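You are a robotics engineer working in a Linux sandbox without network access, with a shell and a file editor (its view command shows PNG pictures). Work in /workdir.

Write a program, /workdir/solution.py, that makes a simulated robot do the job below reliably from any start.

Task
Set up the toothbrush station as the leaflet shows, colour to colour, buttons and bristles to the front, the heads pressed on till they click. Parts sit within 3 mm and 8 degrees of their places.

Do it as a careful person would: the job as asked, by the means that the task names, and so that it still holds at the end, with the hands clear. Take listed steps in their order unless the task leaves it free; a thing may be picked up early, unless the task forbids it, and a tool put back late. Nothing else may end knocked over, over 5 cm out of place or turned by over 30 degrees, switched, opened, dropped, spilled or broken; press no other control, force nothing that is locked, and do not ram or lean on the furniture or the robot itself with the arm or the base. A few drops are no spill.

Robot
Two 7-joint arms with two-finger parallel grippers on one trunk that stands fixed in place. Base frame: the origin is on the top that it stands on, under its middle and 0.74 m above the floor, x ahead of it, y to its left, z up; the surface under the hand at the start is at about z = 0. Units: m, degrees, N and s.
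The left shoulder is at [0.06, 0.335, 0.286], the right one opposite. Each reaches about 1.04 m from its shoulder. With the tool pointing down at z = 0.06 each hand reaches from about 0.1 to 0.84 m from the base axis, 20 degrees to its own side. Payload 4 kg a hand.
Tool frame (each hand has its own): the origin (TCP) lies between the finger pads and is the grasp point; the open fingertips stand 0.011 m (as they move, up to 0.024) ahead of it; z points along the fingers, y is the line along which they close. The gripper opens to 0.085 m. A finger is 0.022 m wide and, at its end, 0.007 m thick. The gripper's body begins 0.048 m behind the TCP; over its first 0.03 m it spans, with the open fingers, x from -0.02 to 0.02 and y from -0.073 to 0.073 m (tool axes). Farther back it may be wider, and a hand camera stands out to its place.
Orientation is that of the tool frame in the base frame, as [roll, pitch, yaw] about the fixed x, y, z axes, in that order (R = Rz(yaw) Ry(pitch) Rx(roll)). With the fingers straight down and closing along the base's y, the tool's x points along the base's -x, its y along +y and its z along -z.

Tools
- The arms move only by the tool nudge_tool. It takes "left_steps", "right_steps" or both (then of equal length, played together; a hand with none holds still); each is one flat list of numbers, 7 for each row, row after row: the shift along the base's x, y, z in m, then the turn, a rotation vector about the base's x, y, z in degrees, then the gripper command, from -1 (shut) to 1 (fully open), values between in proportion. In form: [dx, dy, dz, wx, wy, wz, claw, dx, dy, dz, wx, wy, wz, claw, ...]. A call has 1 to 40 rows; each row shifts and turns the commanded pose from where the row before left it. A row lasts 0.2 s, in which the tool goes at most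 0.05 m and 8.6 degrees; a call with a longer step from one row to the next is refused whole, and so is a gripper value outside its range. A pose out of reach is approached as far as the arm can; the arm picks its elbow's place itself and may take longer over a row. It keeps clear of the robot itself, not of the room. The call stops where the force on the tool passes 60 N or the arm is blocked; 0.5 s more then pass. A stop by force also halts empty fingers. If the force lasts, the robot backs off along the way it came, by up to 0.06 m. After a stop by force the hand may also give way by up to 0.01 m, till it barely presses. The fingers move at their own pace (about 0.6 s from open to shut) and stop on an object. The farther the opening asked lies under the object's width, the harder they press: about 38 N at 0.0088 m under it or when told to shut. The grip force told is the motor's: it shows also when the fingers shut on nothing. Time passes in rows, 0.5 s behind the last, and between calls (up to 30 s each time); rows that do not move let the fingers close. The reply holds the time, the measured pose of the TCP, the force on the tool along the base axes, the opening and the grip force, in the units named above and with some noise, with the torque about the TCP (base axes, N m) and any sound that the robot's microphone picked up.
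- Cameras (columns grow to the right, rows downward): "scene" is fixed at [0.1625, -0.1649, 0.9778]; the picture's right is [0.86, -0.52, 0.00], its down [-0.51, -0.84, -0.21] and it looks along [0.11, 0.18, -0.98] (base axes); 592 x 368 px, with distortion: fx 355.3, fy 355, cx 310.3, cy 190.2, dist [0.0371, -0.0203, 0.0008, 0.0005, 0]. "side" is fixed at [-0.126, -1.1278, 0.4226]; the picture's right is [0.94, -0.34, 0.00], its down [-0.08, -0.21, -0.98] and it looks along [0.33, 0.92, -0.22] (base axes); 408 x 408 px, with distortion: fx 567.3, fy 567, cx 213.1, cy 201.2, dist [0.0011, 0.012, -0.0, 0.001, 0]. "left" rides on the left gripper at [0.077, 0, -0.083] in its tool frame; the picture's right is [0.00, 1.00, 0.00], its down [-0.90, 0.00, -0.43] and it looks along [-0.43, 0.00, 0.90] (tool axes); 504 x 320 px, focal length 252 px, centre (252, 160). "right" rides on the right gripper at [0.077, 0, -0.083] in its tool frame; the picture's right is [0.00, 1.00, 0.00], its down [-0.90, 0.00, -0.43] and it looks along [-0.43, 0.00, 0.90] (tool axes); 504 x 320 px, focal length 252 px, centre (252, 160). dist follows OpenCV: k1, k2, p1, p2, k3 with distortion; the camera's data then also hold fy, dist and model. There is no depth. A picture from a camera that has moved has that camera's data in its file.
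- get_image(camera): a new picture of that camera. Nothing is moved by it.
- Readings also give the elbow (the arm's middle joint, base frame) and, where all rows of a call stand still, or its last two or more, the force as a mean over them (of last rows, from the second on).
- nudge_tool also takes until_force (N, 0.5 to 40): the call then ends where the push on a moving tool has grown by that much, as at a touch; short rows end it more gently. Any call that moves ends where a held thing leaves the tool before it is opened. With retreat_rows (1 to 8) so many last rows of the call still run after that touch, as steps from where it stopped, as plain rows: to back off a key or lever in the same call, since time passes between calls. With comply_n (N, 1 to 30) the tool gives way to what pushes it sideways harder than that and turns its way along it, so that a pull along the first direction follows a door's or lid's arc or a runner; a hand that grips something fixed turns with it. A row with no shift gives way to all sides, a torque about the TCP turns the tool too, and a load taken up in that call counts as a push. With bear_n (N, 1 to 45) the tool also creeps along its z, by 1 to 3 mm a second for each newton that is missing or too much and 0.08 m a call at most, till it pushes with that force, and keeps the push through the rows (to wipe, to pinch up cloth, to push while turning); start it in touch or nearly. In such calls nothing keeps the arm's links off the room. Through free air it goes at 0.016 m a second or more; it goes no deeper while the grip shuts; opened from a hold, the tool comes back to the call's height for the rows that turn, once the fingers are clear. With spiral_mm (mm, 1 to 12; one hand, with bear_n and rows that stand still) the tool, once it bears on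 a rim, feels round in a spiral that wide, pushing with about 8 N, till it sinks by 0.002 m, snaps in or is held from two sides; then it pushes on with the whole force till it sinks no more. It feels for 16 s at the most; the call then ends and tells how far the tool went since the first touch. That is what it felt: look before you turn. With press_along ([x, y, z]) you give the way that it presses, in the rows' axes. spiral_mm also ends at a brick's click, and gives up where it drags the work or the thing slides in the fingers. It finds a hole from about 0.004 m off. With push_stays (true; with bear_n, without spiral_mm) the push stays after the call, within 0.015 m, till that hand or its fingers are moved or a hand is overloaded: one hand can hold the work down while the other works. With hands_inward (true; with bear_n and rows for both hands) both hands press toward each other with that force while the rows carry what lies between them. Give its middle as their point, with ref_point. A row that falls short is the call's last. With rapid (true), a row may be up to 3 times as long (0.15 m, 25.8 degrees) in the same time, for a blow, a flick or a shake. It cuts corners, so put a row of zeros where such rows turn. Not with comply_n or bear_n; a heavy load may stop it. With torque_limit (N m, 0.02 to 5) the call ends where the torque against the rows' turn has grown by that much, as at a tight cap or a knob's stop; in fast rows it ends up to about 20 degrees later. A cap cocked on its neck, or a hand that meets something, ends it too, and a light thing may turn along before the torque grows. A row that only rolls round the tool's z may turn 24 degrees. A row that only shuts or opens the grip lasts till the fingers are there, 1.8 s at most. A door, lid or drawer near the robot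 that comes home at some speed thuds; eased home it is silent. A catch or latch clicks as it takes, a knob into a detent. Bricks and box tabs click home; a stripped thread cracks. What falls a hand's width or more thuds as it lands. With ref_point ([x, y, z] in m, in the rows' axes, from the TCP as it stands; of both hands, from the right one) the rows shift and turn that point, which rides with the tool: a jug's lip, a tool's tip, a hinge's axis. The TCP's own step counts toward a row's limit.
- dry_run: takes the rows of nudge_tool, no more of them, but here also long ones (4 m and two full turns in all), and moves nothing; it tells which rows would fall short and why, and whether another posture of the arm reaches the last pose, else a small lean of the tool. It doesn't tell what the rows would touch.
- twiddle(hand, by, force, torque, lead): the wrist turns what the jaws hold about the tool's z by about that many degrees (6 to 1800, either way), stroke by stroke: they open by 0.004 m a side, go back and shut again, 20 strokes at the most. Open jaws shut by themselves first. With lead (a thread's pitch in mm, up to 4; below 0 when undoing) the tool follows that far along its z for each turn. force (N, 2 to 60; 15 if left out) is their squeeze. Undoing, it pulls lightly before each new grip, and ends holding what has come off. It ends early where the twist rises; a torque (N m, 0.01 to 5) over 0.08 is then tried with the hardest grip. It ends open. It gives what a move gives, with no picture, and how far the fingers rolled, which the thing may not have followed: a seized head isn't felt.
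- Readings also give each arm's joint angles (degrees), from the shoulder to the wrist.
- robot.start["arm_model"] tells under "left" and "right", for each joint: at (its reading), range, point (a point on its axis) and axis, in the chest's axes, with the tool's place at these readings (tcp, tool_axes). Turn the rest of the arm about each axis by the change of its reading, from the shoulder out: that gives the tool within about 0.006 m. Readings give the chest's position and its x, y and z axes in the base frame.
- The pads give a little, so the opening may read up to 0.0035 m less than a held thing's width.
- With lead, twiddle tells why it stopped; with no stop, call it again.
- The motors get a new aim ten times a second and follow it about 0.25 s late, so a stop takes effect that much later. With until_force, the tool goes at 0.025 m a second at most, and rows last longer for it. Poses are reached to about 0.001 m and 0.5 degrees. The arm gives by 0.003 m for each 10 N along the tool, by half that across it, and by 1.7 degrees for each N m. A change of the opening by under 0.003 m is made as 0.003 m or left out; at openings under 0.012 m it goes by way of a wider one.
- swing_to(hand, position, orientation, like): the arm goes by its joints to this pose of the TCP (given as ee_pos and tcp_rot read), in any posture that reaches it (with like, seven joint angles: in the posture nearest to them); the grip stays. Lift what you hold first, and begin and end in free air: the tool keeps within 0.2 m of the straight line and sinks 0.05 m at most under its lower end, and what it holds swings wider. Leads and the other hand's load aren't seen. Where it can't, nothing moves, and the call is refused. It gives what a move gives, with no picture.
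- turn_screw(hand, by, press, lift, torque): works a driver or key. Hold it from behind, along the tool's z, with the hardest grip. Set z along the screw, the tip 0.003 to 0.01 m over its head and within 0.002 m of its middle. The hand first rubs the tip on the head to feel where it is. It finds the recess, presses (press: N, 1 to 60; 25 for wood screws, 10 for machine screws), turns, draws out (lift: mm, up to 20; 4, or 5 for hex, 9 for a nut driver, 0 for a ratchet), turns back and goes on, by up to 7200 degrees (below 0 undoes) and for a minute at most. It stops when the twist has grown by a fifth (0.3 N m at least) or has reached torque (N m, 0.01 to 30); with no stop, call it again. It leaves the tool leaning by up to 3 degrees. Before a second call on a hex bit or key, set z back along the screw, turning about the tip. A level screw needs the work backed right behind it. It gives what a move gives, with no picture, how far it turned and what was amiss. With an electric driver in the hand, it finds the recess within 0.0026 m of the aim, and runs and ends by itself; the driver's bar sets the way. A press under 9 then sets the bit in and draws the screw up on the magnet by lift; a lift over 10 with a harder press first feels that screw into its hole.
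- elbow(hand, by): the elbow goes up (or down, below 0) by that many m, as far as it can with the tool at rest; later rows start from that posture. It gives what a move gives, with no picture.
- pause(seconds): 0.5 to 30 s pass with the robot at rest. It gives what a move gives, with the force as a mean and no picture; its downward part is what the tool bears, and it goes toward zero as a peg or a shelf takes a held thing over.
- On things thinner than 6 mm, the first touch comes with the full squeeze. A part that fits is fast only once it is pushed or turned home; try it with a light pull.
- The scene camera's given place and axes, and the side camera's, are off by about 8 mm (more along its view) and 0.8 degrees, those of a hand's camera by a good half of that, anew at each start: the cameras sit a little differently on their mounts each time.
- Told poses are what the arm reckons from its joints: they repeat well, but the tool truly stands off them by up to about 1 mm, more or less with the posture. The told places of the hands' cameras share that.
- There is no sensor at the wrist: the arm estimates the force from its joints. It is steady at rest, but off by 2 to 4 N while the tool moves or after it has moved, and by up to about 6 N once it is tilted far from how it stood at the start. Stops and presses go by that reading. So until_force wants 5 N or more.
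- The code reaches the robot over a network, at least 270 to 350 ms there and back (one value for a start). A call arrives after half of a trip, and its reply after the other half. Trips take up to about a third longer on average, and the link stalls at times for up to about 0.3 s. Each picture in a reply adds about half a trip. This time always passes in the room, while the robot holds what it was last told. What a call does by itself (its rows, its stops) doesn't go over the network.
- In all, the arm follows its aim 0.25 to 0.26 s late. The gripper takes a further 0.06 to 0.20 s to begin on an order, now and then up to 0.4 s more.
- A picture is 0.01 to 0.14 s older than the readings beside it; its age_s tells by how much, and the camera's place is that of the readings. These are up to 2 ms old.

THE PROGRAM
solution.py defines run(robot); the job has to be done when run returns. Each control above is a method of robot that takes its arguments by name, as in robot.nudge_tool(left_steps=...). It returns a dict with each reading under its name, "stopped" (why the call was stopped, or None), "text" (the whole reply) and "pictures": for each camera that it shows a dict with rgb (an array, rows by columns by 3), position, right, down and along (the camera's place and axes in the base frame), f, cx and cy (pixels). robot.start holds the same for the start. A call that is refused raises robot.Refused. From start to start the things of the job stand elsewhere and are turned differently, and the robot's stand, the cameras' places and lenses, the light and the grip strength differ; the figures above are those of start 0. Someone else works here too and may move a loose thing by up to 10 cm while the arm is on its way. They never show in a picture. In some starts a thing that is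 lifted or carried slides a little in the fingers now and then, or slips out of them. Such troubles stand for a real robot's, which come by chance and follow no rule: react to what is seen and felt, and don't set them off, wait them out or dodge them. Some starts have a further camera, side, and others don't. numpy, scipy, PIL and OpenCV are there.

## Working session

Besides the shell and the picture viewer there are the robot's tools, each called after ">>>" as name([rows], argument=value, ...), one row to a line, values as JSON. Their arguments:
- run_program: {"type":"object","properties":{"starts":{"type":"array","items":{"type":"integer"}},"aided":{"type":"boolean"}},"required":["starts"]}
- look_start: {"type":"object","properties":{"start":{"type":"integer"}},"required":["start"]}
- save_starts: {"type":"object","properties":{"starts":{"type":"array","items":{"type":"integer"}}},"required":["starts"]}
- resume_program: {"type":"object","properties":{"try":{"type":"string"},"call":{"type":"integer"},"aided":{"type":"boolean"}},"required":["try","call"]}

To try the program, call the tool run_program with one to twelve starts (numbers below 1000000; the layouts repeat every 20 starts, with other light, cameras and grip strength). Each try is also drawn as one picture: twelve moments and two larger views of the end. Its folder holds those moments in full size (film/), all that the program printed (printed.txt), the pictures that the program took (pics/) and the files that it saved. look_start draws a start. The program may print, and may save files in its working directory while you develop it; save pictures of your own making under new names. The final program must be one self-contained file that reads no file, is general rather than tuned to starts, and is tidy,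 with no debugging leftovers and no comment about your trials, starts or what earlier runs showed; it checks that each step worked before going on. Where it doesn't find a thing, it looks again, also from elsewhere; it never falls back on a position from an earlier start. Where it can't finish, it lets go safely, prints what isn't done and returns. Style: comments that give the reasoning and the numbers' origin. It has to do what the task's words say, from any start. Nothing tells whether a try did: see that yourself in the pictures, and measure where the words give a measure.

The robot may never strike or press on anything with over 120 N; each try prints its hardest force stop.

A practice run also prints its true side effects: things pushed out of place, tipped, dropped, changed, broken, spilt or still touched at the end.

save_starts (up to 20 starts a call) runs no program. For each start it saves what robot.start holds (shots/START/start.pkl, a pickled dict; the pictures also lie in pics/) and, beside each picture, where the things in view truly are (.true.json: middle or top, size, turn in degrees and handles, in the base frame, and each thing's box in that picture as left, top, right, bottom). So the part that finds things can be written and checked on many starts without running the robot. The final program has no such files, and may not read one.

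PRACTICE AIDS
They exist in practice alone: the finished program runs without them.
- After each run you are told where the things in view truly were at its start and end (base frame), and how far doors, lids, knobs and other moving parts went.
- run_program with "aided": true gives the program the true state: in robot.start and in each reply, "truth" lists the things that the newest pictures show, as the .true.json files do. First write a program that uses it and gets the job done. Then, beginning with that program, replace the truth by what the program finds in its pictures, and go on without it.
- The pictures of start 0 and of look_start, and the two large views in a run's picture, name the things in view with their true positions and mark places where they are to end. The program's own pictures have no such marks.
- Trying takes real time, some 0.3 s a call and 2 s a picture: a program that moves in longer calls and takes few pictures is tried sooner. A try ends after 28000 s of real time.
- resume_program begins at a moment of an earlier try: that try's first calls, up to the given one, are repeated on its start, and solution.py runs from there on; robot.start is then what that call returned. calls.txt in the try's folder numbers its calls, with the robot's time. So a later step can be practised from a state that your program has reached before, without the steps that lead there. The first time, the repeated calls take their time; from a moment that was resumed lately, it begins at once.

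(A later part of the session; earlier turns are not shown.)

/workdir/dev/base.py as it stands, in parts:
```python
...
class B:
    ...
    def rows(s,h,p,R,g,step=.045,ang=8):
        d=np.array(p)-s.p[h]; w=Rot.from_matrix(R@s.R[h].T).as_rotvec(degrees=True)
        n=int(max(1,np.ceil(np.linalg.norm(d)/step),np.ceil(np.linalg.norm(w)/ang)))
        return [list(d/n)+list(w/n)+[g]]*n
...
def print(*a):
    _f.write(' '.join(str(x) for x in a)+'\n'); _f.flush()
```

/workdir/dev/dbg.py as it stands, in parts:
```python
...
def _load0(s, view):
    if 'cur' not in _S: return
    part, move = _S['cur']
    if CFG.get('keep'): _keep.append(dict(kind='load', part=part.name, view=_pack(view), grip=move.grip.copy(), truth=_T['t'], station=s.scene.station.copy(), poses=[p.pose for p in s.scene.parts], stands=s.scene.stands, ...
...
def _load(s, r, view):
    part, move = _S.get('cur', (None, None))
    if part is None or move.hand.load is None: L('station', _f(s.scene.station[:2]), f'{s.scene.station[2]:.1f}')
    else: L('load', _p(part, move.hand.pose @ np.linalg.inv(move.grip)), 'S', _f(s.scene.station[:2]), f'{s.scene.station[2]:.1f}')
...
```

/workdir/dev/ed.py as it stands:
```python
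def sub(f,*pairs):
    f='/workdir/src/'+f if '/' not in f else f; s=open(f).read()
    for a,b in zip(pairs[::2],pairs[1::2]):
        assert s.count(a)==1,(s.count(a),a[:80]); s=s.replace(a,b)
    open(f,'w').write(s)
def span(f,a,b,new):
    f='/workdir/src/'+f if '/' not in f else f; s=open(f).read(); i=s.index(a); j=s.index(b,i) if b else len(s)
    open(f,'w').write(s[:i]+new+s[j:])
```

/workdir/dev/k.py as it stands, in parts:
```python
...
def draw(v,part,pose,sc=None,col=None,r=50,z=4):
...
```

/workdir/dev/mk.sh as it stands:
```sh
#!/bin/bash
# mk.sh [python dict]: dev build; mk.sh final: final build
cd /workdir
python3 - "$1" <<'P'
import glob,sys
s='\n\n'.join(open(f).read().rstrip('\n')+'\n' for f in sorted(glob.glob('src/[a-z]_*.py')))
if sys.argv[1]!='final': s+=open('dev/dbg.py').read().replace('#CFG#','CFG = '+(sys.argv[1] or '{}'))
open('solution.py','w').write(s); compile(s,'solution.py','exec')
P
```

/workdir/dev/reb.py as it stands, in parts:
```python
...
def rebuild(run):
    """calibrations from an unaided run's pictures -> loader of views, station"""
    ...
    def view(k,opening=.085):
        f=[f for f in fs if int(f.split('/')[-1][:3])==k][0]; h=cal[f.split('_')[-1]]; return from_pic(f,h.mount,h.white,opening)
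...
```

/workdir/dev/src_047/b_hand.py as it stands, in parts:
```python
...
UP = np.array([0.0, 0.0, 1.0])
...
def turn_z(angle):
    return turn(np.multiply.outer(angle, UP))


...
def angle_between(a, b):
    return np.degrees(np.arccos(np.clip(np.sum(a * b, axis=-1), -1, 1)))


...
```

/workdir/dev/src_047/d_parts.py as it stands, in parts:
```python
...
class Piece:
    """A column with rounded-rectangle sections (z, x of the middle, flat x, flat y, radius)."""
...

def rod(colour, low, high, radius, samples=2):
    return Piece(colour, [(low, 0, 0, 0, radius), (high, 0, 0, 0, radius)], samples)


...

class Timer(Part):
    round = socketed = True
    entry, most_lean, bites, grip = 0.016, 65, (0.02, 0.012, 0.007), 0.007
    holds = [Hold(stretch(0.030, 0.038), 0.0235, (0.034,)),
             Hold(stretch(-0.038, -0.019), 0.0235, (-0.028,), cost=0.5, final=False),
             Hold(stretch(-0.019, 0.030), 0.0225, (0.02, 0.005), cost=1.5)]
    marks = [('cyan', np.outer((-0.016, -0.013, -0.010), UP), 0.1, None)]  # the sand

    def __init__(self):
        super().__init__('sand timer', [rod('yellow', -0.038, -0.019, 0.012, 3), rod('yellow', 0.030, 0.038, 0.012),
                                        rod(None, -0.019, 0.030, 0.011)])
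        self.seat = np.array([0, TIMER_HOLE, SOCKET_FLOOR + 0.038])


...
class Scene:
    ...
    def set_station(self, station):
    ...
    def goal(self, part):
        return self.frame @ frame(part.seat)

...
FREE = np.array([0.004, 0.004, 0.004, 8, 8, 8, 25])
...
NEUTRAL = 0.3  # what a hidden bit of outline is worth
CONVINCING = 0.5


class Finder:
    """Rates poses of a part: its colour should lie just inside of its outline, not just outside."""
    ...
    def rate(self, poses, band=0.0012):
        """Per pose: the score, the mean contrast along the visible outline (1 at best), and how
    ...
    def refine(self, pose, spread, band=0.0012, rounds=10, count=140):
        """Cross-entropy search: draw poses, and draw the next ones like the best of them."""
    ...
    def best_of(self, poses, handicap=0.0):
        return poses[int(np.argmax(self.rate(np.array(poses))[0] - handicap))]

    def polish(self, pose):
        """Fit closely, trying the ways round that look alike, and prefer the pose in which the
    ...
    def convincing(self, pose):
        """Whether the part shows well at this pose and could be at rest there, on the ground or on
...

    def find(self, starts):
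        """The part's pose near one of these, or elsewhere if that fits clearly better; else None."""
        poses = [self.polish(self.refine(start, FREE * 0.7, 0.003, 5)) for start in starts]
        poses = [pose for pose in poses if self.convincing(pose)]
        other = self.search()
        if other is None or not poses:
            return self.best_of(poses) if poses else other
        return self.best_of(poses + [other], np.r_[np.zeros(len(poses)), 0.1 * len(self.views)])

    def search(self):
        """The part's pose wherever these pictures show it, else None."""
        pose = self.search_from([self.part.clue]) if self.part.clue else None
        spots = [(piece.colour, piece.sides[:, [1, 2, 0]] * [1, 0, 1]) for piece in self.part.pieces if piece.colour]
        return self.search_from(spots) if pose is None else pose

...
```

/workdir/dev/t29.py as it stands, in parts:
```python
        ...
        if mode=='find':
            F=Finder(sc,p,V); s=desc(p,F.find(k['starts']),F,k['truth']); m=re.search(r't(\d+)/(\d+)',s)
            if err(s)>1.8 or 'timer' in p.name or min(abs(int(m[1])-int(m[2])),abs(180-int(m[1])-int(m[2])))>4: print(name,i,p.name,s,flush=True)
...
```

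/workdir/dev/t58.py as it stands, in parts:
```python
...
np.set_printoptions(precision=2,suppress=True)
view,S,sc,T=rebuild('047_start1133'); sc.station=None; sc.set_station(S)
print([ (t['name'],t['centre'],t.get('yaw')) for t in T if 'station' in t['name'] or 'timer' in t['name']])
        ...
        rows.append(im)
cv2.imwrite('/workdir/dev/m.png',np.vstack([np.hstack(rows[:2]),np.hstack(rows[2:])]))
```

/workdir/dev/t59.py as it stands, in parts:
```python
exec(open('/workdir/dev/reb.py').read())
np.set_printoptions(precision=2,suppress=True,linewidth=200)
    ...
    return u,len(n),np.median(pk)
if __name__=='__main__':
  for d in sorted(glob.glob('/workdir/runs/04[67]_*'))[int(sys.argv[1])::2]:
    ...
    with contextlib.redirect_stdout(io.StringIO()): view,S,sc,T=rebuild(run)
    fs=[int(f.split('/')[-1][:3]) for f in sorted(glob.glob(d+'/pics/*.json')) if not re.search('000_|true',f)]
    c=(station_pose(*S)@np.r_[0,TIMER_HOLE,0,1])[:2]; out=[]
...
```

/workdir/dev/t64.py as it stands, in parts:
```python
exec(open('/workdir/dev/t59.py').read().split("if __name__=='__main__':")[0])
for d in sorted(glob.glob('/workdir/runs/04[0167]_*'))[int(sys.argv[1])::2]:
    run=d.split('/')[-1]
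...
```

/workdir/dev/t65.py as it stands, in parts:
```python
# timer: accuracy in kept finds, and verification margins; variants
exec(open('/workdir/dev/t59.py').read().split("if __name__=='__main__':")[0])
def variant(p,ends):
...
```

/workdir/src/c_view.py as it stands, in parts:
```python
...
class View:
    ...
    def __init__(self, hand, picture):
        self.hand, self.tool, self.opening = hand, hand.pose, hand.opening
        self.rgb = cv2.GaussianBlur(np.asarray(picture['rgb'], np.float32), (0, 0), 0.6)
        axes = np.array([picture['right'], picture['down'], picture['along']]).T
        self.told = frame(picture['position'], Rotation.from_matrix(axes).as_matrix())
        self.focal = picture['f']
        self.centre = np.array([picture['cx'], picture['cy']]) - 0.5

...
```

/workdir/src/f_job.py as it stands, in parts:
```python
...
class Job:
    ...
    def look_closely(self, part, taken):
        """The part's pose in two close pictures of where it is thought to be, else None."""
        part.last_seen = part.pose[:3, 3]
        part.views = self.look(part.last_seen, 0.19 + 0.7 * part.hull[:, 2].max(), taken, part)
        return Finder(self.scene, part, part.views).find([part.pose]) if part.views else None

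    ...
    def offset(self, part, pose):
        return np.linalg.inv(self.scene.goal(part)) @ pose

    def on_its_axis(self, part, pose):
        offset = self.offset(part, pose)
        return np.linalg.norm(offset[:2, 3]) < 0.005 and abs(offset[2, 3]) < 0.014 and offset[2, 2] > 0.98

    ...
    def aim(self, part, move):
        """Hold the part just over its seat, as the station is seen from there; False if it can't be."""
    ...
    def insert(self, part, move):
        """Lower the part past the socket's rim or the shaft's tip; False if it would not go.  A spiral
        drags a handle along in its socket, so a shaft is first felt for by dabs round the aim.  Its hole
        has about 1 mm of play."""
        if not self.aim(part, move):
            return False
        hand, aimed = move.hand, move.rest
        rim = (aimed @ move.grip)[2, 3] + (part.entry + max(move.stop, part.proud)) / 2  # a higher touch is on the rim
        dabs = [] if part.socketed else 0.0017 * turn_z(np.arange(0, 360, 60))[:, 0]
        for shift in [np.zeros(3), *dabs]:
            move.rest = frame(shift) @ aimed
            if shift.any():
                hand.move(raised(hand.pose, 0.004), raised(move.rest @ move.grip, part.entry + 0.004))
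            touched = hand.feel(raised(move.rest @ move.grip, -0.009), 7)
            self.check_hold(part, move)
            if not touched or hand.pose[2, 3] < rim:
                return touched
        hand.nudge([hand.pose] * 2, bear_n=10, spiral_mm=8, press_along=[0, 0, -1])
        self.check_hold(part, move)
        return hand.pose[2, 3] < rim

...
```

```bash
cd /workdir && python3 - <<'E'
exec(open('/workdir/dev/ed.py').read())
sub('d_parts.py' if 'class Timer' in open('/workdir/src/d_parts.py').read() else 'c_view.py',
'''        super().__init__('sand timer', [rod('yellow', -0.038, -0.019, 0.012, 3), rod('yellow', 0.030, 0.038, 0.012),
                                        rod(None, -0.019, 0.030, 0.011)])
''','''        foot = Piece('yellow', [(z, 0, 0, 0, 0.012) for z in (-0.038, -0.019)], 3, ends=(-1,))  # sand hides its top
        super().__init__('sand timer', [foot, rod('yellow', 0.030, 0.038, 0.012), rod(None, -0.019, 0.030, 0.011)])
''',
'''def rod(colour, low, high, radius, samples=2):
    return Piece(colour, [(low, 0, 0, 0, radius), (high, 0, 0, 0, radius)], samples)''',
'''def rod(colour, low, high, radius):
    return Piece(colour, [(low, 0, 0, 0, radius), (high, 0, 0, 0, radius)], 2)''')
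E
grep -n "rod(" src/*.py
cat > dev/t66.py <<'E'
exec(open('/workdir/dev/t59.py').read().split("if __name__=='__main__':")[0])
for d in sorted(glob.glob('/workdir/runs/04[0167]_*'))[int(sys.argv[1])::2]:
    run=d.split('/')[-1]
    with contextlib.redirect_stdout(io.StringIO()): view,S,sc,T=rebuild(run)
    fs=[int(f.split('/')[-1][:3]) for f in sorted(glob.glob(d+'/pics/*.json')) if not re.search('000_|true',f)]
    sc.station=None; sc.set_station(S)
    for p in sc.parts: p.pose=sc.goal(p)
    p=sc.timer; q0=sc.goal(p)
    for pair in [fs[-4:-2]] if '1133' not in run else ((288,292),(310,313),(362,365),(383,386),(404,407),(451,454),(472,475)):
        V=[view(k) for k in pair]; F=Finder(sc,p,V); q=F.polish(F.refine(q0,FREE*.7,.003,5)); o=F.search(); f=F.find([q0])
        s=lambda q:'None' if q is None else f'{(q[:3,3]-q0[:3,3])*1e3} t{angle_between(q[:3,2],UP):.0f} {np.ravel(F.rate(q[None]))}'
        print(run[9:],s(q),'|','same' if o is not None and np.linalg.norm(o[:3,3]-q[:3,3])<.001 else s(o),'| OK' if f is not None and np.linalg.norm(f[:3,3]-q0[:3,3])<.0055 else '| BAD',flush=True)
E
timeout 570 dev/p2.sh t66.py
```

```text
src/d_parts.py:48:def rod(colour, low, high, radius):
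src/d_parts.py:115:        super().__init__(colour + ' handle', [Piece(colour, body, 12), rod(None, 0.05, 0.075, 0.0025)])
src/d_parts.py:132:        super().__init__(colour + ' ring', [rod(colour, -0.0045, 0.0045, 0.0095)])
src/d_parts.py:163:        super().__init__('sand timer', [foot, rod('yellow', 0.030, 0.038, 0.012), rod(None, -0.019, 0.030, 0.011)])
src/d_parts.py:213:    return rod(None, 0, top, radius * 1.03).hull + [x, y, 0]
1040 [0.64 0.5  0.  ] t0 [0.91 0.91 1.29] | same | OK
1054 [-0.04 -0.48 -0.  ] t0 [1.01 0.99 1.29] | same | OK
1067 [ 1.04 -0.11  0.  ] t0 [0.94 0.94 1.29] | same | OK
1081 [ 0.03 -0.58  0.  ] t0 [0.91 0.91 1.29] | same | OK
1084 [ 0.23 -0.09 -0.  ] t0 [0.9  0.91 1.29] | same | OK
1092 [-0.58 -0.64  0.  ] t0 [0.9  0.9  1.29] | same | OK
1095 [-0.71  0.36 -0.  ] t0 [0.93 0.93 1.29] | same | OK
1097 [ 0.43 -0.25  0.  ] t0 [0.97 0.96 1.29] | same | OK
1102 [ 0.28 -0.26  0.  ] t0 [0.84 0.86 1.29] | [ 1.22 22.45  7.58] t41 [0.37 0.64 1.16] | OK
1106 [ 0.37 -0.32 -0.  ] t0 [0.92 0.92 1.29] | same | OK
1108 [-0.06 -0.18  0.  ] t0 [0.93 0.93 1.29] | same | OK
1111 [-0.49 -0.01  0.  ] t0 [0.96 0.95 1.29] | same | OK
1117 [-0.25 -1.31 -0.  ] t0 [0.69 0.74 1.29] | [25.85  0.38  5.85] t44 [0.52 0.64 1.77] | OK
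1120 [ 0.24 -1.01 -0.  ] t0 [0.79 0.91 1.1 ] | same | OK
1124 [ 0.59 -0.17 -0.  ] t0 [1.   0.98 1.29] | [ 2.14 22.5   8.77] t42 [0.56 0.79 1.16] | OK
1129 [ 1.56  0.41 -0.  ] t0 [0.81 0.83 1.29] | same | OK
1133 [-1.27 -1.18 -0.  ] t0 [0.59 0.78 0.97] | [ 7.03 21.2  10.12] t46 [0.67 0.72 1.61] | OK
1133 [-2.93  6.92 -0.  ] t0 [-0.29  0.07  0.9 ] | [ -7.5   11.66 -10.14] t90 [0.69 0.66 1.77] | BAD
1133 [-5.22 -0.42 -1.81] t0 [0.69 0.89 0.97] | same | BAD
1133 [-2.45  0.9  -0.  ] t0 [-0.16  0.22  0.97] | [-13.77   8.93 -10.02] t90 [0.86 0.67 2.  ] | BAD
1133 [-4.94 -1.29 -0.  ] t0 [0.47 0.68 0.94] | [ 3.47 21.26  9.31] t46 [0.64 0.75 1.45] | OK
1133 [-4.22 -0.66 -0.  ] t0 [0.61 0.81 0.97] | [ 4.65 21.93  8.38] t44 [0.8  0.83 1.52] | OK
1133 [-5.29 -8.64 -0.  ] t0 [-0.19  0.19  0.97] | [-17.42   2.2  -10.18] t90 [0.81 0.66 2.  ] | BAD
1136 [ 0.16 -0.99 -0.  ] t0 [0.82 0.84 1.29] | [-23.81  -0.11  10.83] t45 [0.54 0.61 2.  ] | OK
1043 [-0.59 -0.14 -0.  ] t0 [0.83 0.88 1.29] | same | OK
1058 [-0.29 -0.27 -0.  ] t0 [0.76 0.88 1.1 ] | same | OK
1069 [-0.13 -0.07  0.  ] t0 [0.7  0.88 1.  ] | same | OK
1082 [-0.16 -0.43 -0.  ] t0 [0.75 0.79 1.29] | [ 6.13 22.42  7.79] t43 [0.31 0.59 1.16] | OK
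1088 [-0.52 -1.22 -0.  ] t0 [0.59 0.79 0.97] | [ 9.15 21.43 10.56] t46 [0.59 0.67 1.68] | OK
1093 [ 0.05 -0.76 -0.  ] t0 [0.68 0.85 1.03] | same | OK
1096 [ 0.72 -1.34  0.  ] t0 [0.78 0.81 1.29] | [ 4.64 22.19  6.56] t42 [0.28 0.58 1.16] | OK
1099 [-0.54 -1.58  0.  ] t0 [0.88 0.89 1.29] | [24.58 -3.07 11.01] t49 [0.58 0.67 1.77] | OK
1103 [ 0.6  -0.98 -0.  ] t0 [0.87 0.9  1.29] | [ 1.72 23.09  9.76] t45 [0.51 0.75 1.16] | OK
1107 [ 0.28 -0.98  0.  ] t0 [0.77 0.82 1.29] | [-21.56  -3.17  13.46] t133 [0.31 0.49 2.  ] | OK
1110 [-0.4  -0.87  0.  ] t0 [0.9  0.93 1.29] | [25.26  2.16 10.54] t47 [0.54 0.64 1.84] | OK
1115 [ 0.31  0.6  -0.  ] t0 [0.96 0.95 1.29] | same | OK
1119 [-0.8  -0.79 -0.  ] t0 [0.94 0.95 1.29] | [-0.09 22.62  8.57] t43 [0.53 0.77 1.16] | OK
1121 [ 0.29 -0.   -0.  ] t0 [0.95 0.94 1.29] | [-21.12  10.98  10.5 ] t48 [0.52 0.6  1.97] | OK
1125 [-0.49 -0.98 -0.  ] t0 [0.9  0.91 1.29] | [-20.87   8.51  12.33] t48 [0.53 0.61 2.  ] | OK
1132 [-0.17 -0.97 -0.  ] t0 [0.92 0.92 1.29] | [ 2.02 18.99  6.52] t37 [0.51 0.75 1.23] | OK
1134 [-0.18 -1.03 -0.  ] t0 [0.9  0.91 1.29] | same | OK
1138 [-1.34 -0.74 -0.  ] t0 [0.76 0.88 1.1 ] | same | OK
```

```bash
cd /workdir && cat > dev/t67.py <<'E'
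exec(open('/workdir/dev/reb.py').read())
view,S,sc,T=rebuild('047_start1133'); sc.station=None; sc.set_station(S)
for p in sc.parts[:9]: p.pose=sc.goal(p)
p=sc.timer; q0=sc.goal(p); rows=[]
for ks in ((296,302,310,313),(369,375,383,386),(459,465,472,475)):
    V=[view(k) for k in ks]; p.pose=q0; F=Finder(sc,p,V[2:]); q=F.find([q0])
    rows.append(np.hstack([draw(v,p,q0 if i<2 else q,r=80,z=2) for i,v in enumerate(V)]))
cv2.imwrite('/workdir/dev/m.png',np.vstack(rows))
E
OMP_NUM_THREADS=1 python3 dev/t67.py
```

```text
right [351.01 -69.78  -0.06] 420 [-0.5   2.89 -9.04  0.83 -4.58 -4.27] [208.4  205.72 194.68]
left [350.16 -69.43   0.21] 432 [ 0.12  0.2   0.4  11.54  6.89 -0.47] [213.98 205.32 189.55]
```

View /workdir/dev/m.png

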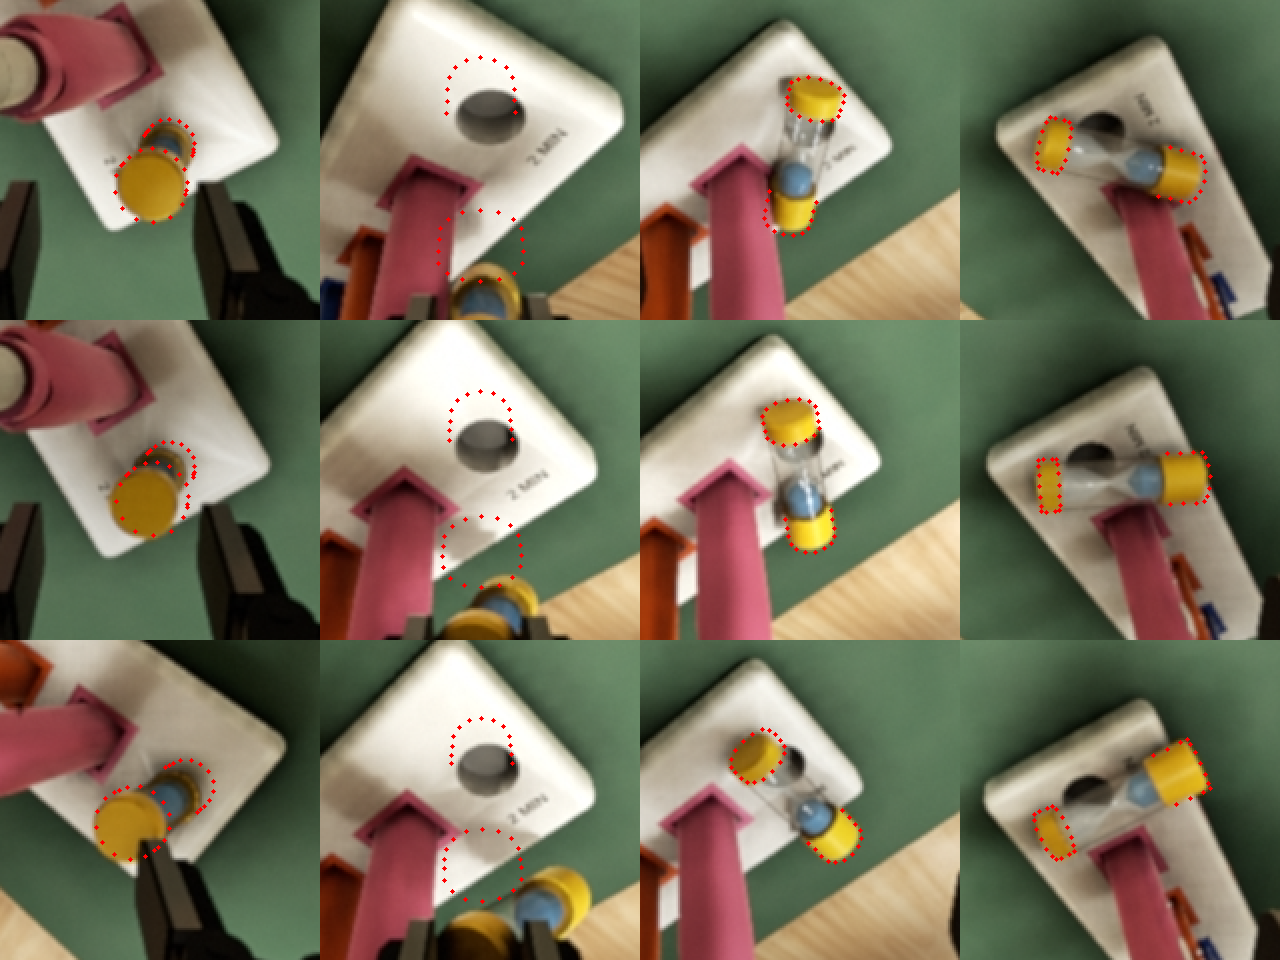

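```bash
cd /workdir && grep -n "find" dev/dbg.py && python3 - <<'E'
exec(open('/workdir/dev/ed.py').read())
span('d_parts.py','    def find(self, starts):','    def search(self):','''    def find(self, start):
        """The part's pose near this one, or elsewhere if that fits clearly better; else None."""
        pose = self.polish(self.refine(start, FREE * 0.7, 0.003, 5))
        if not self.convincing(pose):
            return self.search()
        seated = np.linalg.norm(pose[:3, 3] - self.goal[:3, 3]) < SEAT_REACH  # half hidden there, it scores low
        other = None if seated else self.search()
        return pose if other is None else self.best_of([pose, other], np.array([0, 0.1 * len(self.views)]))

''')
sub('d_parts.py','''CONVINCING = 0.5
''','''CONVINCING = 0.5
SEAT_REACH = 0.008  # nothing but its socket, hole or shaft can hold a part this near to its place
''')
sub('f_job.py','.find([part.pose]) if','.find(part.pose) if',
'np.linalg.norm(offset[:2, 3]) < 0.005 and','np.linalg.norm(offset[:2, 3]) < SEAT_REACH and',
'''        drags a handle along in its socket, so a shaft is first felt for by dabs round the aim.  Its hole
        has about 1 mm of play."""''','''        may drag the station or a handle along, so the way in is first felt for by dabs round the aim.
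        There is about 1 mm of play."""''',
'''        dabs = [] if part.socketed else 0.0017 * turn_z(np.arange(0, 360, 60))[:, 0]
        for shift in [np.zeros(3), *dabs]:''','''        for shift in [np.zeros(3), *0.0017 * turn_z(np.arange(0, 360, 60))[:, 0]]:''')
E
sed -n 1,200p dev/dbg.py
```

```text
60:def _find(s, r, starts):
62:    L('find', _nm(s.part), s.views[0].hand.name[0], _p(s.part, r) if r is not None else 'None', f'c{q[1][0]:.2f} v{q[2][0]:.1f}' if q else '')
82:    if CFG.get('keep'): _keep.append(dict(kind='find', part=s.part.name, views=[_pack(v) for v in s.views], starts=starts, truth=_T['t'], station=_S['job'].scene.station.copy(), poses=[p.pose for p in _S['job'].scene.parts], stands=_S['job'].scene.stands, board=_S['job'].scene.board))
84:_wrap(Finder, 'find', _find, _fnd0); _wrap(Planner, 'plan', _plan); _wrap(Job, 'follow_station', _load, _load0); _wrap(Job, 'insert', _ins, lambda s, part, move: _S.update(cur=(part, move))); _wrap(Job, 'press', _prs)


# ======================= development wrapper (never in the final file) =======================
import pickle, time, traceback
CFG = {}
#CFG#
_log = open('log.txt', 'w', buffering=1); _T = {}; _S = dict(n=0, clock=0, pics=0, t0=time.time()); _keep = []
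def _f(a, k=1e3, d=1): return '[' + ' '.join(f'{v:.{d}f}' for v in np.ravel(a) * k) + ']'
def L(*a): print(f"{_S['n']}|{_S['clock']:.0f}s", *a, file=_log)
_USUAL = ('force on the tool changed by as much',)
_K = {}
def _moved(truth):
    rep = _S.get('rep')
    for t in truth:
        c = np.array(t.get('centre', t.get('top', [0, 0, 0]))); old = _K.setdefault(t['name'], [])
        d = min([np.linalg.norm(c - o) for o in old], default=0)
        if d > .002 or not old: old.append(c)
        if d > .002 and rep and min(np.linalg.norm(c[:2] - rep[h + '_ee_pos'][:2]) for h in ('left', 'right')) > .0 and not (_S.get('held') and _S['held'] in t['name']): L('  ~moved', t['name'], _f(c, 1e3, 0), f"by {d * 1e3:.0f} t{t.get('tilt')}")
class _Robot:
    def __init__(s, r): s.r, s.start, s.Refused = r, r.start, r.Refused; _T['t'] = r.start.get('truth', []); _moved(_T['t'])
    def __getattr__(s, name):
        def call(**k):
            try: rep = getattr(s.r, name)(**k)
            except s.r.Refused as e: L('!! REFUSED', name, e); raise
            _S['n'] += 1; _S['clock'] = rep.get('clock', _S['clock']) or _S['clock']; _S['pics'] += name == 'get_image'
            if rep.get('truth'): _T['t'] = rep['truth']; _moved(rep['truth'])
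            if _S['clock'] > CFG.get('limit', 1700): raise RuntimeError('time limit')
            txt = rep.get('text', '')
            odd = [l for l in txt.splitlines() if any(w in l for w in ('leant', 'blocked', 'heard', 'out of reach', 'left the tool', 'spiral', 'felt', 'sank', 'short', 'itself'))]
            if rep.get('stopped') and not any(u in rep['stopped'] for u in _USUAL): odd.append('STOP ' + rep['stopped'])
            if odd and name != 'elbow': L('!' if 'heard: snap' not in odd[0] else ' ', name, ' / '.join(dict.fromkeys(odd))[:260])
            if 'left_elbow' in rep and name != 'get_image':
                _S['elbow'] = max(_S.get('elbow', 0), rep['left_elbow'][1]); _S['rep'] = rep
            if name == 'elbow': _S['el'] = _S.get('el', 0) + 1
            if CFG.get('verbose') and name != 'get_image':
                h = k.get('hand') or ('left' if 'left_steps' in k else 'right')
                L('   ', name, h[0], _f(rep[h + '_ee_pos'], 1e3, 0), _f(rep[h + '_joint angles'], 1, 0), _f(rep[h + '_force'], 1, 0))
            return rep
        return call
def _truth(part, pose):
    n = 'sonic brush head' if isinstance(part, Head) else 'sand timer' if isinstance(part, Timer) else part.name.replace(' ', ' brush ')
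    ts = [t for t in _T['t'] if t['name'] == n]
    if pose is None or not ts: return ''
    c = pose[:3, 3] - pose[:3, 0] * .0035 * isinstance(part, Head)
    t = min(ts, key=lambda t: np.linalg.norm(t['centre'] - c))
    return f" err{_f(c - t['centre'])} true t{t['tilt']} y{t['yaw']}"
def _p(part, pose=None):
    pose = part.pose if pose is None else pose
    if pose is None: return 'None'
    return f"{_f(pose[:3, 3], 1e3, 0)} t{angle_between(pose[:3, 2], UP):.0f}" + ('' if part.round else f" y{np.degrees(np.arctan2(pose[1, 0], pose[0, 0])):.0f}") + _truth(part, pose)
def _nm(p): return p.name.replace('head for the ', 'HEAD ')
def _wrap(cls, name, after=None, before=None):
    old = getattr(cls, name)
    def new(s, *a, **k):
        if before: before(s, *a, **k)
        r = old(s, *a, **k)
        if after: after(s, r, *a, **k)
        return r
    setattr(cls, name, new)
def _find(s, r, starts):
    q = s.rate(r[None], .002) if r is not None else None
    L('find', _nm(s.part), s.views[0].hand.name[0], _p(s.part, r) if r is not None else 'None', f'c{q[1][0]:.2f} v{q[2][0]:.1f}' if q else '')
def _plan(s, m, active, depth=3):
    if depth == 3:
        if m is None: L('! plan None')
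        else: L('plan', f"{m.hand.name[0]} hold{s.part.holds.index(m.hold)} {'final' if m.final else 'ASIDE ' + _f(m.rest[:3, 3], 1e3, 0) + ' t%.0f' % angle_between(m.rest[:3, 2], UP)} lean {lean_of(m.pick):.0f}>{lean_of(m.rest @ m.grip):.0f} yaw {m.hand.coordinates(m.pick)[5]:.0f} cost {getattr(m, 'total', m.cost):.1f} stop {m.stop * 1e3:.0f}")
def _load0(s, view):
    if 'cur' not in _S: return
    part, move = _S['cur']
    if CFG.get('keep'): _keep.append(dict(kind='load', part=part.name, view=_pack(view), grip=move.grip.copy(), truth=_T['t'], station=s.scene.station.copy(), poses=[p.pose for p in s.scene.parts], stands=s.scene.stands, board=s.scene.board))
def _pack(v): return dict(rgb=v.raw, told=v.told, tool=v.tool, opening=v.opening, focal=v.focal, centre=v.centre, mount=v.hand.mount, white=v.hand.white, hand=v.hand.name)
def _load(s, r, view):
    part, move = _S.get('cur', (None, None))
    if part is None or move.hand.load is None: L('station', _f(s.scene.station[:2]), f'{s.scene.station[2]:.1f}')
    else: L('load', _p(part, move.hand.pose @ np.linalg.inv(move.grip)), 'S', _f(s.scene.station[:2]), f'{s.scene.station[2]:.1f}')
def _ins(s, r, part, move): L('insert' if r else '! insert FAILED', 'off', _f(move.hand.pose[:3, 3] - (move.rest @ move.grip)[:3, 3]), 'F', _f(_S['rep'][move.hand.name + '_force'], 1, 0))
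def _prs(s, r, part, move): L('press', 'off', _f(move.hand.pose[:3, 3] - (move.rest @ move.grip)[:3, 3]), 'F', _f(_S['rep'][move.hand.name + '_force'], 1, 0))
def _bear(s, r):
    L('bearings', r, s.scene.station, *[_f(h.mount) + _f(h.white, 1, 0) for h in s.hands])
    for p in s.scene.parts: L('  first', _nm(p), _p(p))
def _fnd0(s, starts):
    if CFG.get('keep'): _keep.append(dict(kind='find', part=s.part.name, views=[_pack(v) for v in s.views], starts=starts, truth=_T['t'], station=_S['job'].scene.station.copy(), poses=[p.pose for p in _S['job'].scene.parts], stands=_S['job'].scene.stands, board=_S['job'].scene.board))
_wrap(View, '__init__', lambda s, r, hand, pic: setattr(s, 'raw', np.asarray(pic['rgb'])))
_wrap(Finder, 'find', _find, _fnd0); _wrap(Planner, 'plan', _plan); _wrap(Job, 'follow_station', _load, _load0); _wrap(Job, 'insert', _ins, lambda s, part, move: _S.update(cur=(part, move))); _wrap(Job, 'press', _prs)
_wrap(Job, 'get_bearings', _bear); _wrap(Job, '__init__', lambda s, r, robot: _S.update(job=s))
_wrap(Job, 'grasp', lambda s, r, part, move: L('grasp', f'w{move.hand.opening * 1e3:.1f} F{move.hand.squeeze:.0f}', _p(part)))
_wrap(Job, 'grasp', lambda s, r, part, move: _S.update(held='head' if isinstance(part, Head) else 'timer' if isinstance(part, Timer) else part.name.replace(' ', ' brush ')))
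_wrap(Job, 'search', lambda s, r, part, around: L('! search', _nm(part), _p(part, r) if r is not None else None))
_wrap(Job, 'try_shaft', lambda s, r, part: L('! try_shaft', _nm(part), part.done), lambda s, part: L('! try_shaft begins', _nm(part)))
_wrap(Job, 'review', lambda s, r: L('review', ''.join('01'[bool(p.done)] for p in s.scene.parts)))
_wrap(Room, 'route', lambda s, r, hand, target: r is None and L('! no route', s.hand.name, _f(s.hand.coordinates(hand.pose), 1, 2), _f(s.hand.coordinates(target), 1, 2)))
_wrap(Hand, 'move', lambda s, r, *path, **k: r or L('! move failed', s.name, _f(s.coordinates(s.pose), 1, 2), _f(s.coordinates(path[-1]), 1, 2), _f(_S['rep'][s.name + '_joint angles'], 1, 0)))
_wrap(Hand, 'tuck_elbow', lambda s, r: L('! tuck', f'{_S["e0"] - s.wall:.3f} > {s.elbow[1] - s.wall:.3f}', s.stopped or ''), lambda s: _S.update(e0=s.elbow[1]))
_wrap(Hand, 'swing_to_park', None, lambda s: _S['n'] > 6 and L('! unwind', s.name, _f(s.joints, 1, 0)))
_wrap(Setback, '__init__', lambda s, r, why: L('! SETBACK', why))
def _chg0(s, views, but): _S['poses'] = [p.pose for p in s.scene.parts]
def _chg(s, r, views, but):
    for p, q in zip(s.scene.parts, _S['poses']):
        if p.pose is not q and (q is None or np.linalg.norm(p.pose[:3, 3] - q[:3, 3]) > .004): L('! changed', _nm(p), _p(p), 'was', None if q is None else _f(q[:3, 3], 1e3, 0))
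_wrap(Job, 'notice_changes', _chg, _chg0)
if CFG.get('drops'):  # own test drops: {part name: share of the way}, by opening the jaws once
    _old_carry = Job.carry_over
    def _carry(s, part, move):
        todo = CFG['drops']; key = next((k for k in todo if k in _nm(part) and (('HEAD' in k) == isinstance(part, Head))), None)
        if key:
            share = todo.pop(key); hand = move.hand; path = Room(s.scene, hand, [part]).route(hand, raised(move.rest @ move.grip, move.hover))
            if share < 0: share = np.random.default_rng(int(abs(hand.mount[0]) * 1e9)+len(todo)).uniform(0, 1)
            q = np.array([hand.coordinates(p) for p in [hand.pose] + path]); d = np.r_[0, np.cumsum(np.linalg.norm(np.diff(q[:, :3], axis=0), axis=1))]
            at = tool_pose([np.interp(share * d[-1], d, c) for c in q.T])
            hand.move(*[p for p, x in zip(path, d[1:]) if x < share * d[-1]], at); j = hand.jaws; hand.set_jaws(move.release + .004); hand.nudge([hand.pose] * 4)
            L('! TEST DROP', _nm(part), f'{share:.2f}', _f(hand.pose[:3, 3], 1e3, 0)); s.check_hold(part, move)
        return _old_carry(s, part, move)
    Job.carry_over = _carry
if CFG.get('standup'):  # drop heads (or other parts) on purpose and stand them up again
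    def _probe(s):
        s.get_bearings(); rng = np.random.default_rng(int(abs(s.hands[0].mount[0]) * 1e9)); kinds = CFG.get('kinds', ['heads'])
        for k in range(CFG['standup']):
            group = getattr(s.scene, kinds[k % len(kinds)]); part = group[k % 3] if isinstance(group, list) else group; part.bad_picks = []
            try:
                if not s.locate(part): L('! PROBE lost'); continue
                if part.pose[2, 2] > .9:
                    pl = Planner(s.scene, s.hands, part); move = pl.direct(s.active); s.grasp(part, move); hand = move.hand
                    for _ in range(20):
                        t = hand.pose.copy(); t[:3, 3] = [s.scene.station[0] + rng.uniform(-.06, .04), s.scene.station[1] + rng.uniform(.1, .28) * np.sign(part.pose[1, 3] - s.scene.station[1]), .2 + .05 * isinstance(part, Handle)]
                        t = t @ frame([0, 0, 0], turn([rng.uniform(-14, 14), rng.uniform(-14, 14), 0]))
                        if s.travel(hand, t, [part]): break
                    hand.set_jaws(.04); hand.nudge([hand.pose] * 4); L('! TEST DROP', _nm(part), _f(hand.pose[:3, 3], 1e3, 0)); s.check_hold(part, move)
            except Setback: s.back_off(part)
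            for n in range(5):
                try:
                    if not s.locate(part): L('! PROBE lost'); break
                    if part.pose[2, 2] > .9: L('! PROBE upright after', n); break
                    s.bring(part)
                except Setback: s.back_off(part)
        return []
    Job.run = _probe
_run = run
def run(robot):
    try: _run(_Robot(robot))
    except Exception: L('!! CRASH', traceback.format_exc()); print('CRASH')
    j = _S['job']
    L('end', f"pics {_S['pics']} elbows {_S.get('el')} max elbow y-wall {_S['elbow'] - (j.scene.wall or 0):.3f} real {time.time() - _S['t0']:.0f}s cpu {time.process_time():.0f}")
    if _keep: pickle.dump(_keep, open('keep.pkl', 'wb'))
```

```bash
cd /workdir && python3 - <<'E'
exec(open('/workdir/dev/ed.py').read())
sub('/workdir/dev/dbg.py','def _load0(s, view):','def _load0(s, view, **k):','def _load(s, r, view):','def _load(s, r, view, **k):','starts=starts,','starts=[starts],')
sub('/workdir/dev/t29.py',"F.find(k['starts'])","F.find(k['starts'][0])")
E
dev/mk.sh "dict(keep=1,limit=3200)"; cat dev/lg.sh dev/odd.sh
```

```text
#!/bin/bash
# lg.sh run from-regex lines
grep -v '  first' /workdir/runs/$1/log.txt | sed -n "/${2:-.}/,\$p" | sed -E 's/ \/ STOP.*//; s/; the commanded pose is now the measured one//; s/stopped in row [0-9]+ \((left|right) hand\): //; s/out of reach, approached as far as the arm can/OOR/; s/ handle//; s/ true / T/' | awk '{k=$2 $3 $4; if (k==p && $3=="no") next; p=k; print}' | cut -c1-${4:-170} | head -${3:-40}
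#!/bin/bash
# odd.sh RUN... : only the unusual lines
for r in "$@"; do echo "== $r"; /workdir/dev/lg.sh $r bearings 2000 ${W:-150} | awk '/press off/{skip=0} {print}' | grep '!\|~\|s end\|ASIDE' | grep -v '~moved [a-z]* brush\( ring\)\? .* by [2-5] t[0-3]$' | head -${N:-25}; done
```

>>> run_program(starts=[1133,1110,1120,1119], aided=true)

```text
start 1133: the program ran to its end; ended at 743 s after 291 calls; force stops 0; side effects: none; picture: runs/048_start1133/film.png
truly, at the start (base frame, m): blue brush handle middle [0.42, 0.09, 0.084], turned -90.0 degrees; blue brush ring middle [0.263, 0.071, 0.014], turned -68.0 degrees; orange brush handle middle [0.42, 0.22, 0.084], turned -90.0 degrees; orange brush ring middle [0.23, 0.013, 0.014], turned 49.0 degrees; pink brush handle middle [0.42, 0.155, 0.084], turned -90.0 degrees; pink brush ring middle [0.296, 0.226, 0.014], turned -125.0 degrees; sand timer middle [0.257, -0.105, 0.047], turned 148.0 degrees; sonic brush head middle [0.412, -0.235, 0.044], turned -90.0 degrees; sonic brush head middle [0.412, -0.295, 0.044], turned -90.0 degrees; sonic brush head middle [0.412, -0.355, 0.044], turned -90.0 degrees; toothbrush leaflet middle [0.645, -0.096, 0.133], turned -91.0 degrees; toothbrush station middle [0.35, -0.07, 0.021], turned -90.0 degrees; green work board middle [0.36, -0.07, 0.012], turned -90.0 degrees
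truly, at the end (base frame, m): blue brush handle middle [0.35, -0.002, 0.092], turned -90.0 degrees; blue brush ring middle [0.35, -0.002, 0.147], turned -67.0 degrees; orange brush handle middle [0.35, -0.054, 0.092], turned -90.0 degrees; orange brush ring middle [0.35, -0.054, 0.147], turned 50.0 degrees; pink brush handle middle [0.35, -0.106, 0.092], turned -90.0 degrees; pink brush ring middle [0.351, -0.106, 0.147], turned -126.0 degrees; sand timer middle [0.351, -0.154, 0.055], turned 148.0 degrees; sonic brush head middle [0.347, -0.106, 0.187], turned -88.0 degrees; sonic brush head middle [0.347, -0.054, 0.187], turned -90.0 degrees; sonic brush head middle [0.347, -0.002, 0.187], turned -89.0 degrees; toothbrush leaflet middle [0.645, -0.096, 0.133], turned -91.0 degrees
pink handle: it slipped out of the fingers
The station is set up.

start 1110: the program ran to its end; ended at 762 s after 292 calls; force stops 0; side effects: none; picture: runs/048_start1110/film.png
truly, at the start (base frame, m): blue brush handle middle [0.37, 0.24, 0.084], turned -90.0 degrees; blue brush ring middle [0.156, 0.217, 0.005], turned 86.0 degrees; orange brush handle middle [0.37, 0.37, 0.084], turned -90.0 degrees; orange brush ring middle [0.162, 0.291, 0.009], turned -87.0 degrees; pink brush handle middle [0.37, 0.305, 0.084], turned -90.0 degrees; pink brush ring middle [0.157, 0.39, 0.005], turned -62.0 degrees; sand timer middle [0.244, -0.301, 0.012], turned 1.0 degrees; sonic brush head middle [0.362, -0.085, 0.044], turned -90.0 degrees; sonic brush head middle [0.362, -0.145, 0.044], turned -90.0 degrees; sonic brush head middle [0.362, -0.205, 0.044], turned -90.0 degrees; toothbrush leaflet middle [0.579, -0.021, 0.133], turned -89.0 degrees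; toothbrush station middle [0.3, 0.08, 0.021], turned -90.0 degrees; green work board middle [0.31, 0.08, 0.012], turned -90.0 degrees
truly, at the end (base frame, m): blue brush handle middle [0.3, 0.148, 0.092], turned -90.0 degrees; blue brush ring middle [0.3, 0.148, 0.147], turned 85.0 degrees; orange brush handle middle [0.3, 0.096, 0.092], turned -90.0 degrees; orange brush ring middle [0.3, 0.096, 0.147], turned -114.0 degrees; pink brush handle middle [0.301, 0.044, 0.092], turned -90.0 degrees; pink brush ring middle [0.359, 0.34, 0.014], turned -179.0 degrees; sand timer middle [0.3, -0.004, 0.055], turned 164.0 degrees; sonic brush head middle [0.362, -0.085, 0.044], turned -90.0 degrees; sonic brush head middle [0.298, 0.096, 0.187], turned -90.0 degrees; sonic brush head middle [0.298, 0.147, 0.187], turned -89.0 degrees
pink ring: it slipped out of the fingers
pink ring: there is no room for the fingers
pink ring: there is no room for the fingers
pink ring: there is no room for the fingers
pink ring: there is no room for the fingers
Not done: pink ring, head for the pink handle

start 1120: the program ran to its end; ended at 652 s after 266 calls; force stops 0; side effects: none; picture: runs/048_start1120/film.png
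truly, at the start (base frame, m): blue brush handle middle [0.37, 0.09, 0.084], turned -90.0 degrees; blue brush ring middle [0.153, 0.085, 0.005], turned -23.0 degrees; orange brush handle middle [0.37, 0.22, 0.084], turned -90.0 degrees; orange brush ring middle [0.194, -0.071, 0.014], turned -56.0 degrees; pink brush handle middle [0.37, 0.155, 0.084], turned -90.0 degrees; pink brush ring middle [0.201, -0.131, 0.014], turned 56.0 degrees; sand timer middle [0.247, -0.215, 0.047], turned 74.0 degrees; sonic brush head middle [0.362, -0.235, 0.044], turned -90.0 degrees; sonic brush head middle [0.362, -0.295, 0.044], turned -90.0 degrees; sonic brush head middle [0.362, -0.355, 0.044], turned -90.0 degrees; toothbrush leaflet middle [0.58, 0.029, 0.133], turned -87.0 degrees; toothbrush station middle [0.3, -0.07, 0.021], turned -90.0 degrees; green work board middle [0.31, -0.07, 0.012], turned -90.0 degrees
truly, at the end (base frame, m): blue brush handle middle [0.3, -0.002, 0.092], turned -89.0 degrees; blue brush ring middle [0.3, -0.001, 0.147], turned -23.0 degrees; orange brush handle middle [0.3, -0.054, 0.092], turned -90.0 degrees; orange brush ring middle [0.3, -0.053, 0.147], turned -56.0 degrees; pink brush handle middle [0.3, -0.106, 0.092], turned -89.0 degrees; pink brush ring middle [0.3, -0.105, 0.147], turned 57.0 degrees; sand timer middle [0.3, -0.155, 0.055], turned 60.0 degrees; sonic brush head middle [0.297, -0.106, 0.187], turned -90.0 degrees; sonic brush head middle [0.297, -0.054, 0.187], turned -89.0 degrees; sonic brush head middle [0.297, -0.002, 0.187], turned -90.0 degrees
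The station is set up.

start 1119: the program ran to its end; ended at 797 s after 299 calls; force stops 0; side effects: none; picture: runs/048_start1119/film.png
truly, at the start (base frame, m): blue brush handle middle [0.42, 0.14, 0.084], turned -90.0 degrees; blue brush ring middle [0.275, 0.364, 0.005], turned 93.0 degrees; orange brush handle middle [0.42, 0.27, 0.084], turned -90.0 degrees; orange brush ring middle [0.195, 0.119, 0.005], turned -50.0 degrees; pink brush handle middle [0.42, 0.205, 0.084], turned -90.0 degrees; pink brush ring middle [0.206, 0.048, 0.009], turned 96.0 degrees; sand timer middle [0.195, -0.142, 0.038], turned -174.0 degrees; sonic brush head middle [0.412, -0.185, 0.044], turned -90.0 degrees; sonic brush head middle [0.412, -0.245, 0.044], turned -90.0 degrees; sonic brush head middle [0.412, -0.305, 0.044], turned -90.0 degrees; toothbrush station middle [0.35, -0.02, 0.021], turned -90.0 degrees; green work board middle [0.36, -0.02, 0.012], turned -90.0 degrees; toothbrush leaflet middle [0.638, 0.072, 0.133], turned -88.0 degrees
truly, at the end (base frame, m): blue brush handle middle [0.35, 0.048, 0.092], turned -90.0 degrees; blue brush ring middle [0.349, 0.048, 0.147], turned 92.0 degrees; orange brush handle middle [0.35, -0.004, 0.092], turned -90.0 degrees; orange brush ring middle [0.35, -0.004, 0.147], turned -19.0 degrees; pink brush handle middle [0.35, -0.056, 0.092], turned -91.0 degrees; pink brush ring middle [0.349, -0.055, 0.147], turned 144.0 degrees; sand timer middle [0.351, -0.104, 0.055], turned 141.0 degrees; sonic brush head middle [0.347, -0.056, 0.187], turned -90.0 degrees; sonic brush head middle [0.347, -0.004, 0.187], turned -90.0 degrees; sonic brush head middle [0.347, 0.048, 0.187],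 turned -90.0 degrees; toothbrush leaflet middle [0.638, 0.072, 0.133], turned -88.0 degrees
pink handle: it slipped out of the fingers
The station is set up.
```

```bash
cd /workdir && dev/mk.sh final; dev/odd.sh 048_start1133 048_start1110 048_start1120 048_start1119; grep -h "insert" runs/048_*/log.txt | awk 'NR%10==0' ; grep -h "find sand" runs/048_*/log.txt; grep -n "pink ring" runs/048_start1110/log.txt | head; cat dev/t51.py
```

```text
== 048_start1133
47|149s ! nudge_tool the held thing left the tool
47|149s ! move failed left [0.41 0.15 0.17 0.10 -0.20 179.40] [0.35 -0.11 0.18 -0.00 -0.10 179.92] [41 21 18 109 -8 51 -18]
48|150s ! SETBACK it slipped out of the fingers
57|167s ! search pink [420 155 84] t0 y-2 err[0.4 0.4 0.0] Tt0 y-89.0
291|743s end pics 67 elbows 5 max elbow y-wall -0.167 real 702s cpu 128
== 048_start1110
125|338s ! nudge_tool heard: thud / the held thing left the tool
125|338s ! move failed left [0.20 0.31 0.21 0.41 35.10 180.04] [0.31 0.04 0.21 -0.07 34.80 180.12] [-2 14 -6 123 -1 77 -4]
126|339s ! SETBACK it slipped out of the fingers
134|354s ! search pink ring [360 341 13] t0 err[0.9 1.2 -0.5] Tt0 y-179.0
141|368s ! plan None
141|368s ! SETBACK there is no room for the fingers
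148|385s ! plan None
148|385s ! SETBACK there is no room for the fingers
155|402s ! plan None
155|402s ! SETBACK there is no room for the fingers
162|420s ! plan None
162|420s ! SETBACK there is no room for the fingers
171|444s plan l hold0 ASIDE [250 356 18] t90 lean 40>40 yaw 186 cost 5.8 stop 0
236|613s   ~moved orange brush ring [302 93 148] by 3 t179
292|761s end pics 70 elbows 6 max elbow y-wall -0.241 real 688s cpu 135
== 048_start1120
230|572s   ~moved blue brush ring [302 1 148] by 4 t180
266|652s end pics 62 elbows 5 max elbow y-wall -0.154 real 627s cpu 116
== 048_start1119
50|152s ! nudge_tool the held thing left the tool
50|152s ! move failed left [0.40 0.19 0.17 0.20 -0.40 179.70] [0.35 -0.06 0.18 -0.00 -0.30 179.97] [38 18 20 114 -7 49 -14]
51|154s ! SETBACK it slipped out of the fingers
59|168s ! search pink [421 205 84] t0 y-1 err[-0.2 -0.2 0.0] Tt0 y-90.0
139|361s plan r hold0 ASIDE [275 155 18] t90 lean 5>5 yaw 187 cost 3.3 stop 0
299|797s end pics 70 elbows 7 max elbow y-wall -0.093 real 752s cpu 140
99|269s insert off [0.1 0.2 -0.2] F [-1 0 -0]
80|221s insert off [0.1 -0.1 0.0] F [-2 0 -0]
98|271s insert off [0.5 0.2 -0.0] F [-0 0 1]
265|685s find sand timer r [244 -300 12] t90 err[-0.4 0.7 -0.2] true t90 y1.0 c0.85 v2.0
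284|742s find sand timer r [300 -4 55] t0 err[-0.0 0.4 0.0] true t0 y164.0 c1.00 v1.3
273|727s find sand timer r [195 -143 38] t0 err[-0.4 -0.9 -0.0] true t0 y-174.0 c0.93 v2.0
291|779s find sand timer r [349 -105 55] t0 err[-1.5 -0.9 0.0] true t0 y141.0 c1.00 v1.3
238|587s find sand timer r [248 -215 47] t0 err[0.5 0.1 -0.0] true t0 y74.0 c0.95 v2.0
257|627s find sand timer r [300 -155 55] t0 err[0.2 0.4 0.0] true t0 y60.0 c0.99 v1.1
264|675s find sand timer r [258 -105 47] t0 err[0.6 -0.0 -0.0] true t0 y148.0 c0.93 v2.0
282|719s find sand timer r [350 -155 55] t0 err[-0.6 -1.0 -0.0] true t0 y148.0 c0.93 v1.0
5:33|82s   first pink ring [157 391 4] t0 err[0.1 1.3 -0.5] true t0 y-62.0
30:117|315s find pink ring l [157 391 4] t0 err[-0.4 1.1 -0.5] true t0 y-62.0 c0.92 v2.0
36:134|354s ! search pink ring [360 341 13] t0 err[0.9 1.2 -0.5] true t0 y-179.0
37:141|368s find pink ring l [359 341 13] t0 err[0.1 1.1 -0.5] true t0 y-179.0 c0.93 v1.3
40:148|385s find pink ring l [360 341 13] t0 err[0.6 1.3 -0.5] true t0 y-179.0 c0.91 v1.1
43:155|402s find pink ring l [359 341 13] t0 err[0.2 1.4 -0.5] true t0 y-179.0 c0.91 v1.4
46:162|420s find pink ring l [360 341 13] t0 err[0.7 1.1 -0.5] true t0 y-179.0 c0.92 v1.1
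# all layouts with estimation errors: how often is there no plan, or a roundabout one
exec(open('/workdir/dev/t7.py').read().split("if __name__")[0])
KS=eval(os.environ.get('KS','(3,4,5)')); N=int(sys.argv[2]); rng=np.random.default_rng(5)
for n in ([int(a) for a in sys.argv[3:]] or range(20))[int(sys.argv[1])::2]:
    sc=layout(n); H=[Hand(Rb,'left'),Hand(Rb,'right')]; H[0].wall=sc.wall
    if n==7: sc.rings[1].pose=frame([.2812,.3162,.010],turn([-49,0,0]))
    true=[p.pose for p in sc.parts]; S=sc.station.copy(); out=[]
    for k,p in enumerate(sc.parts):
        if k not in KS: continue
        res=[]
        for i in range(N):
            sc.station=None; sc.set_station(S+rng.normal(0,1,3)*[.0006,.0006,.15])
            for j,q in enumerate(sc.parts): q.pose=sc.goal(q) if j<k else frame(true[j][:3,3]+rng.normal(0,.001,3)*[1,1,0],turn_z(rng.normal(0,2))@true[j][:3,:3])
            p.pose=p.pose@frame([0,0,0],turn_z(rng.uniform(0,360)))
            p.bad_picks=[]; m=Planner(sc,H,p).next_move(H[0]); res.append('X' if m is None else '*' if not m.final else str(int(m.cost)))
        out.append(p.name[:6]+' '+''.join(res))
    print(n,' | '.join(out),flush=True)
```

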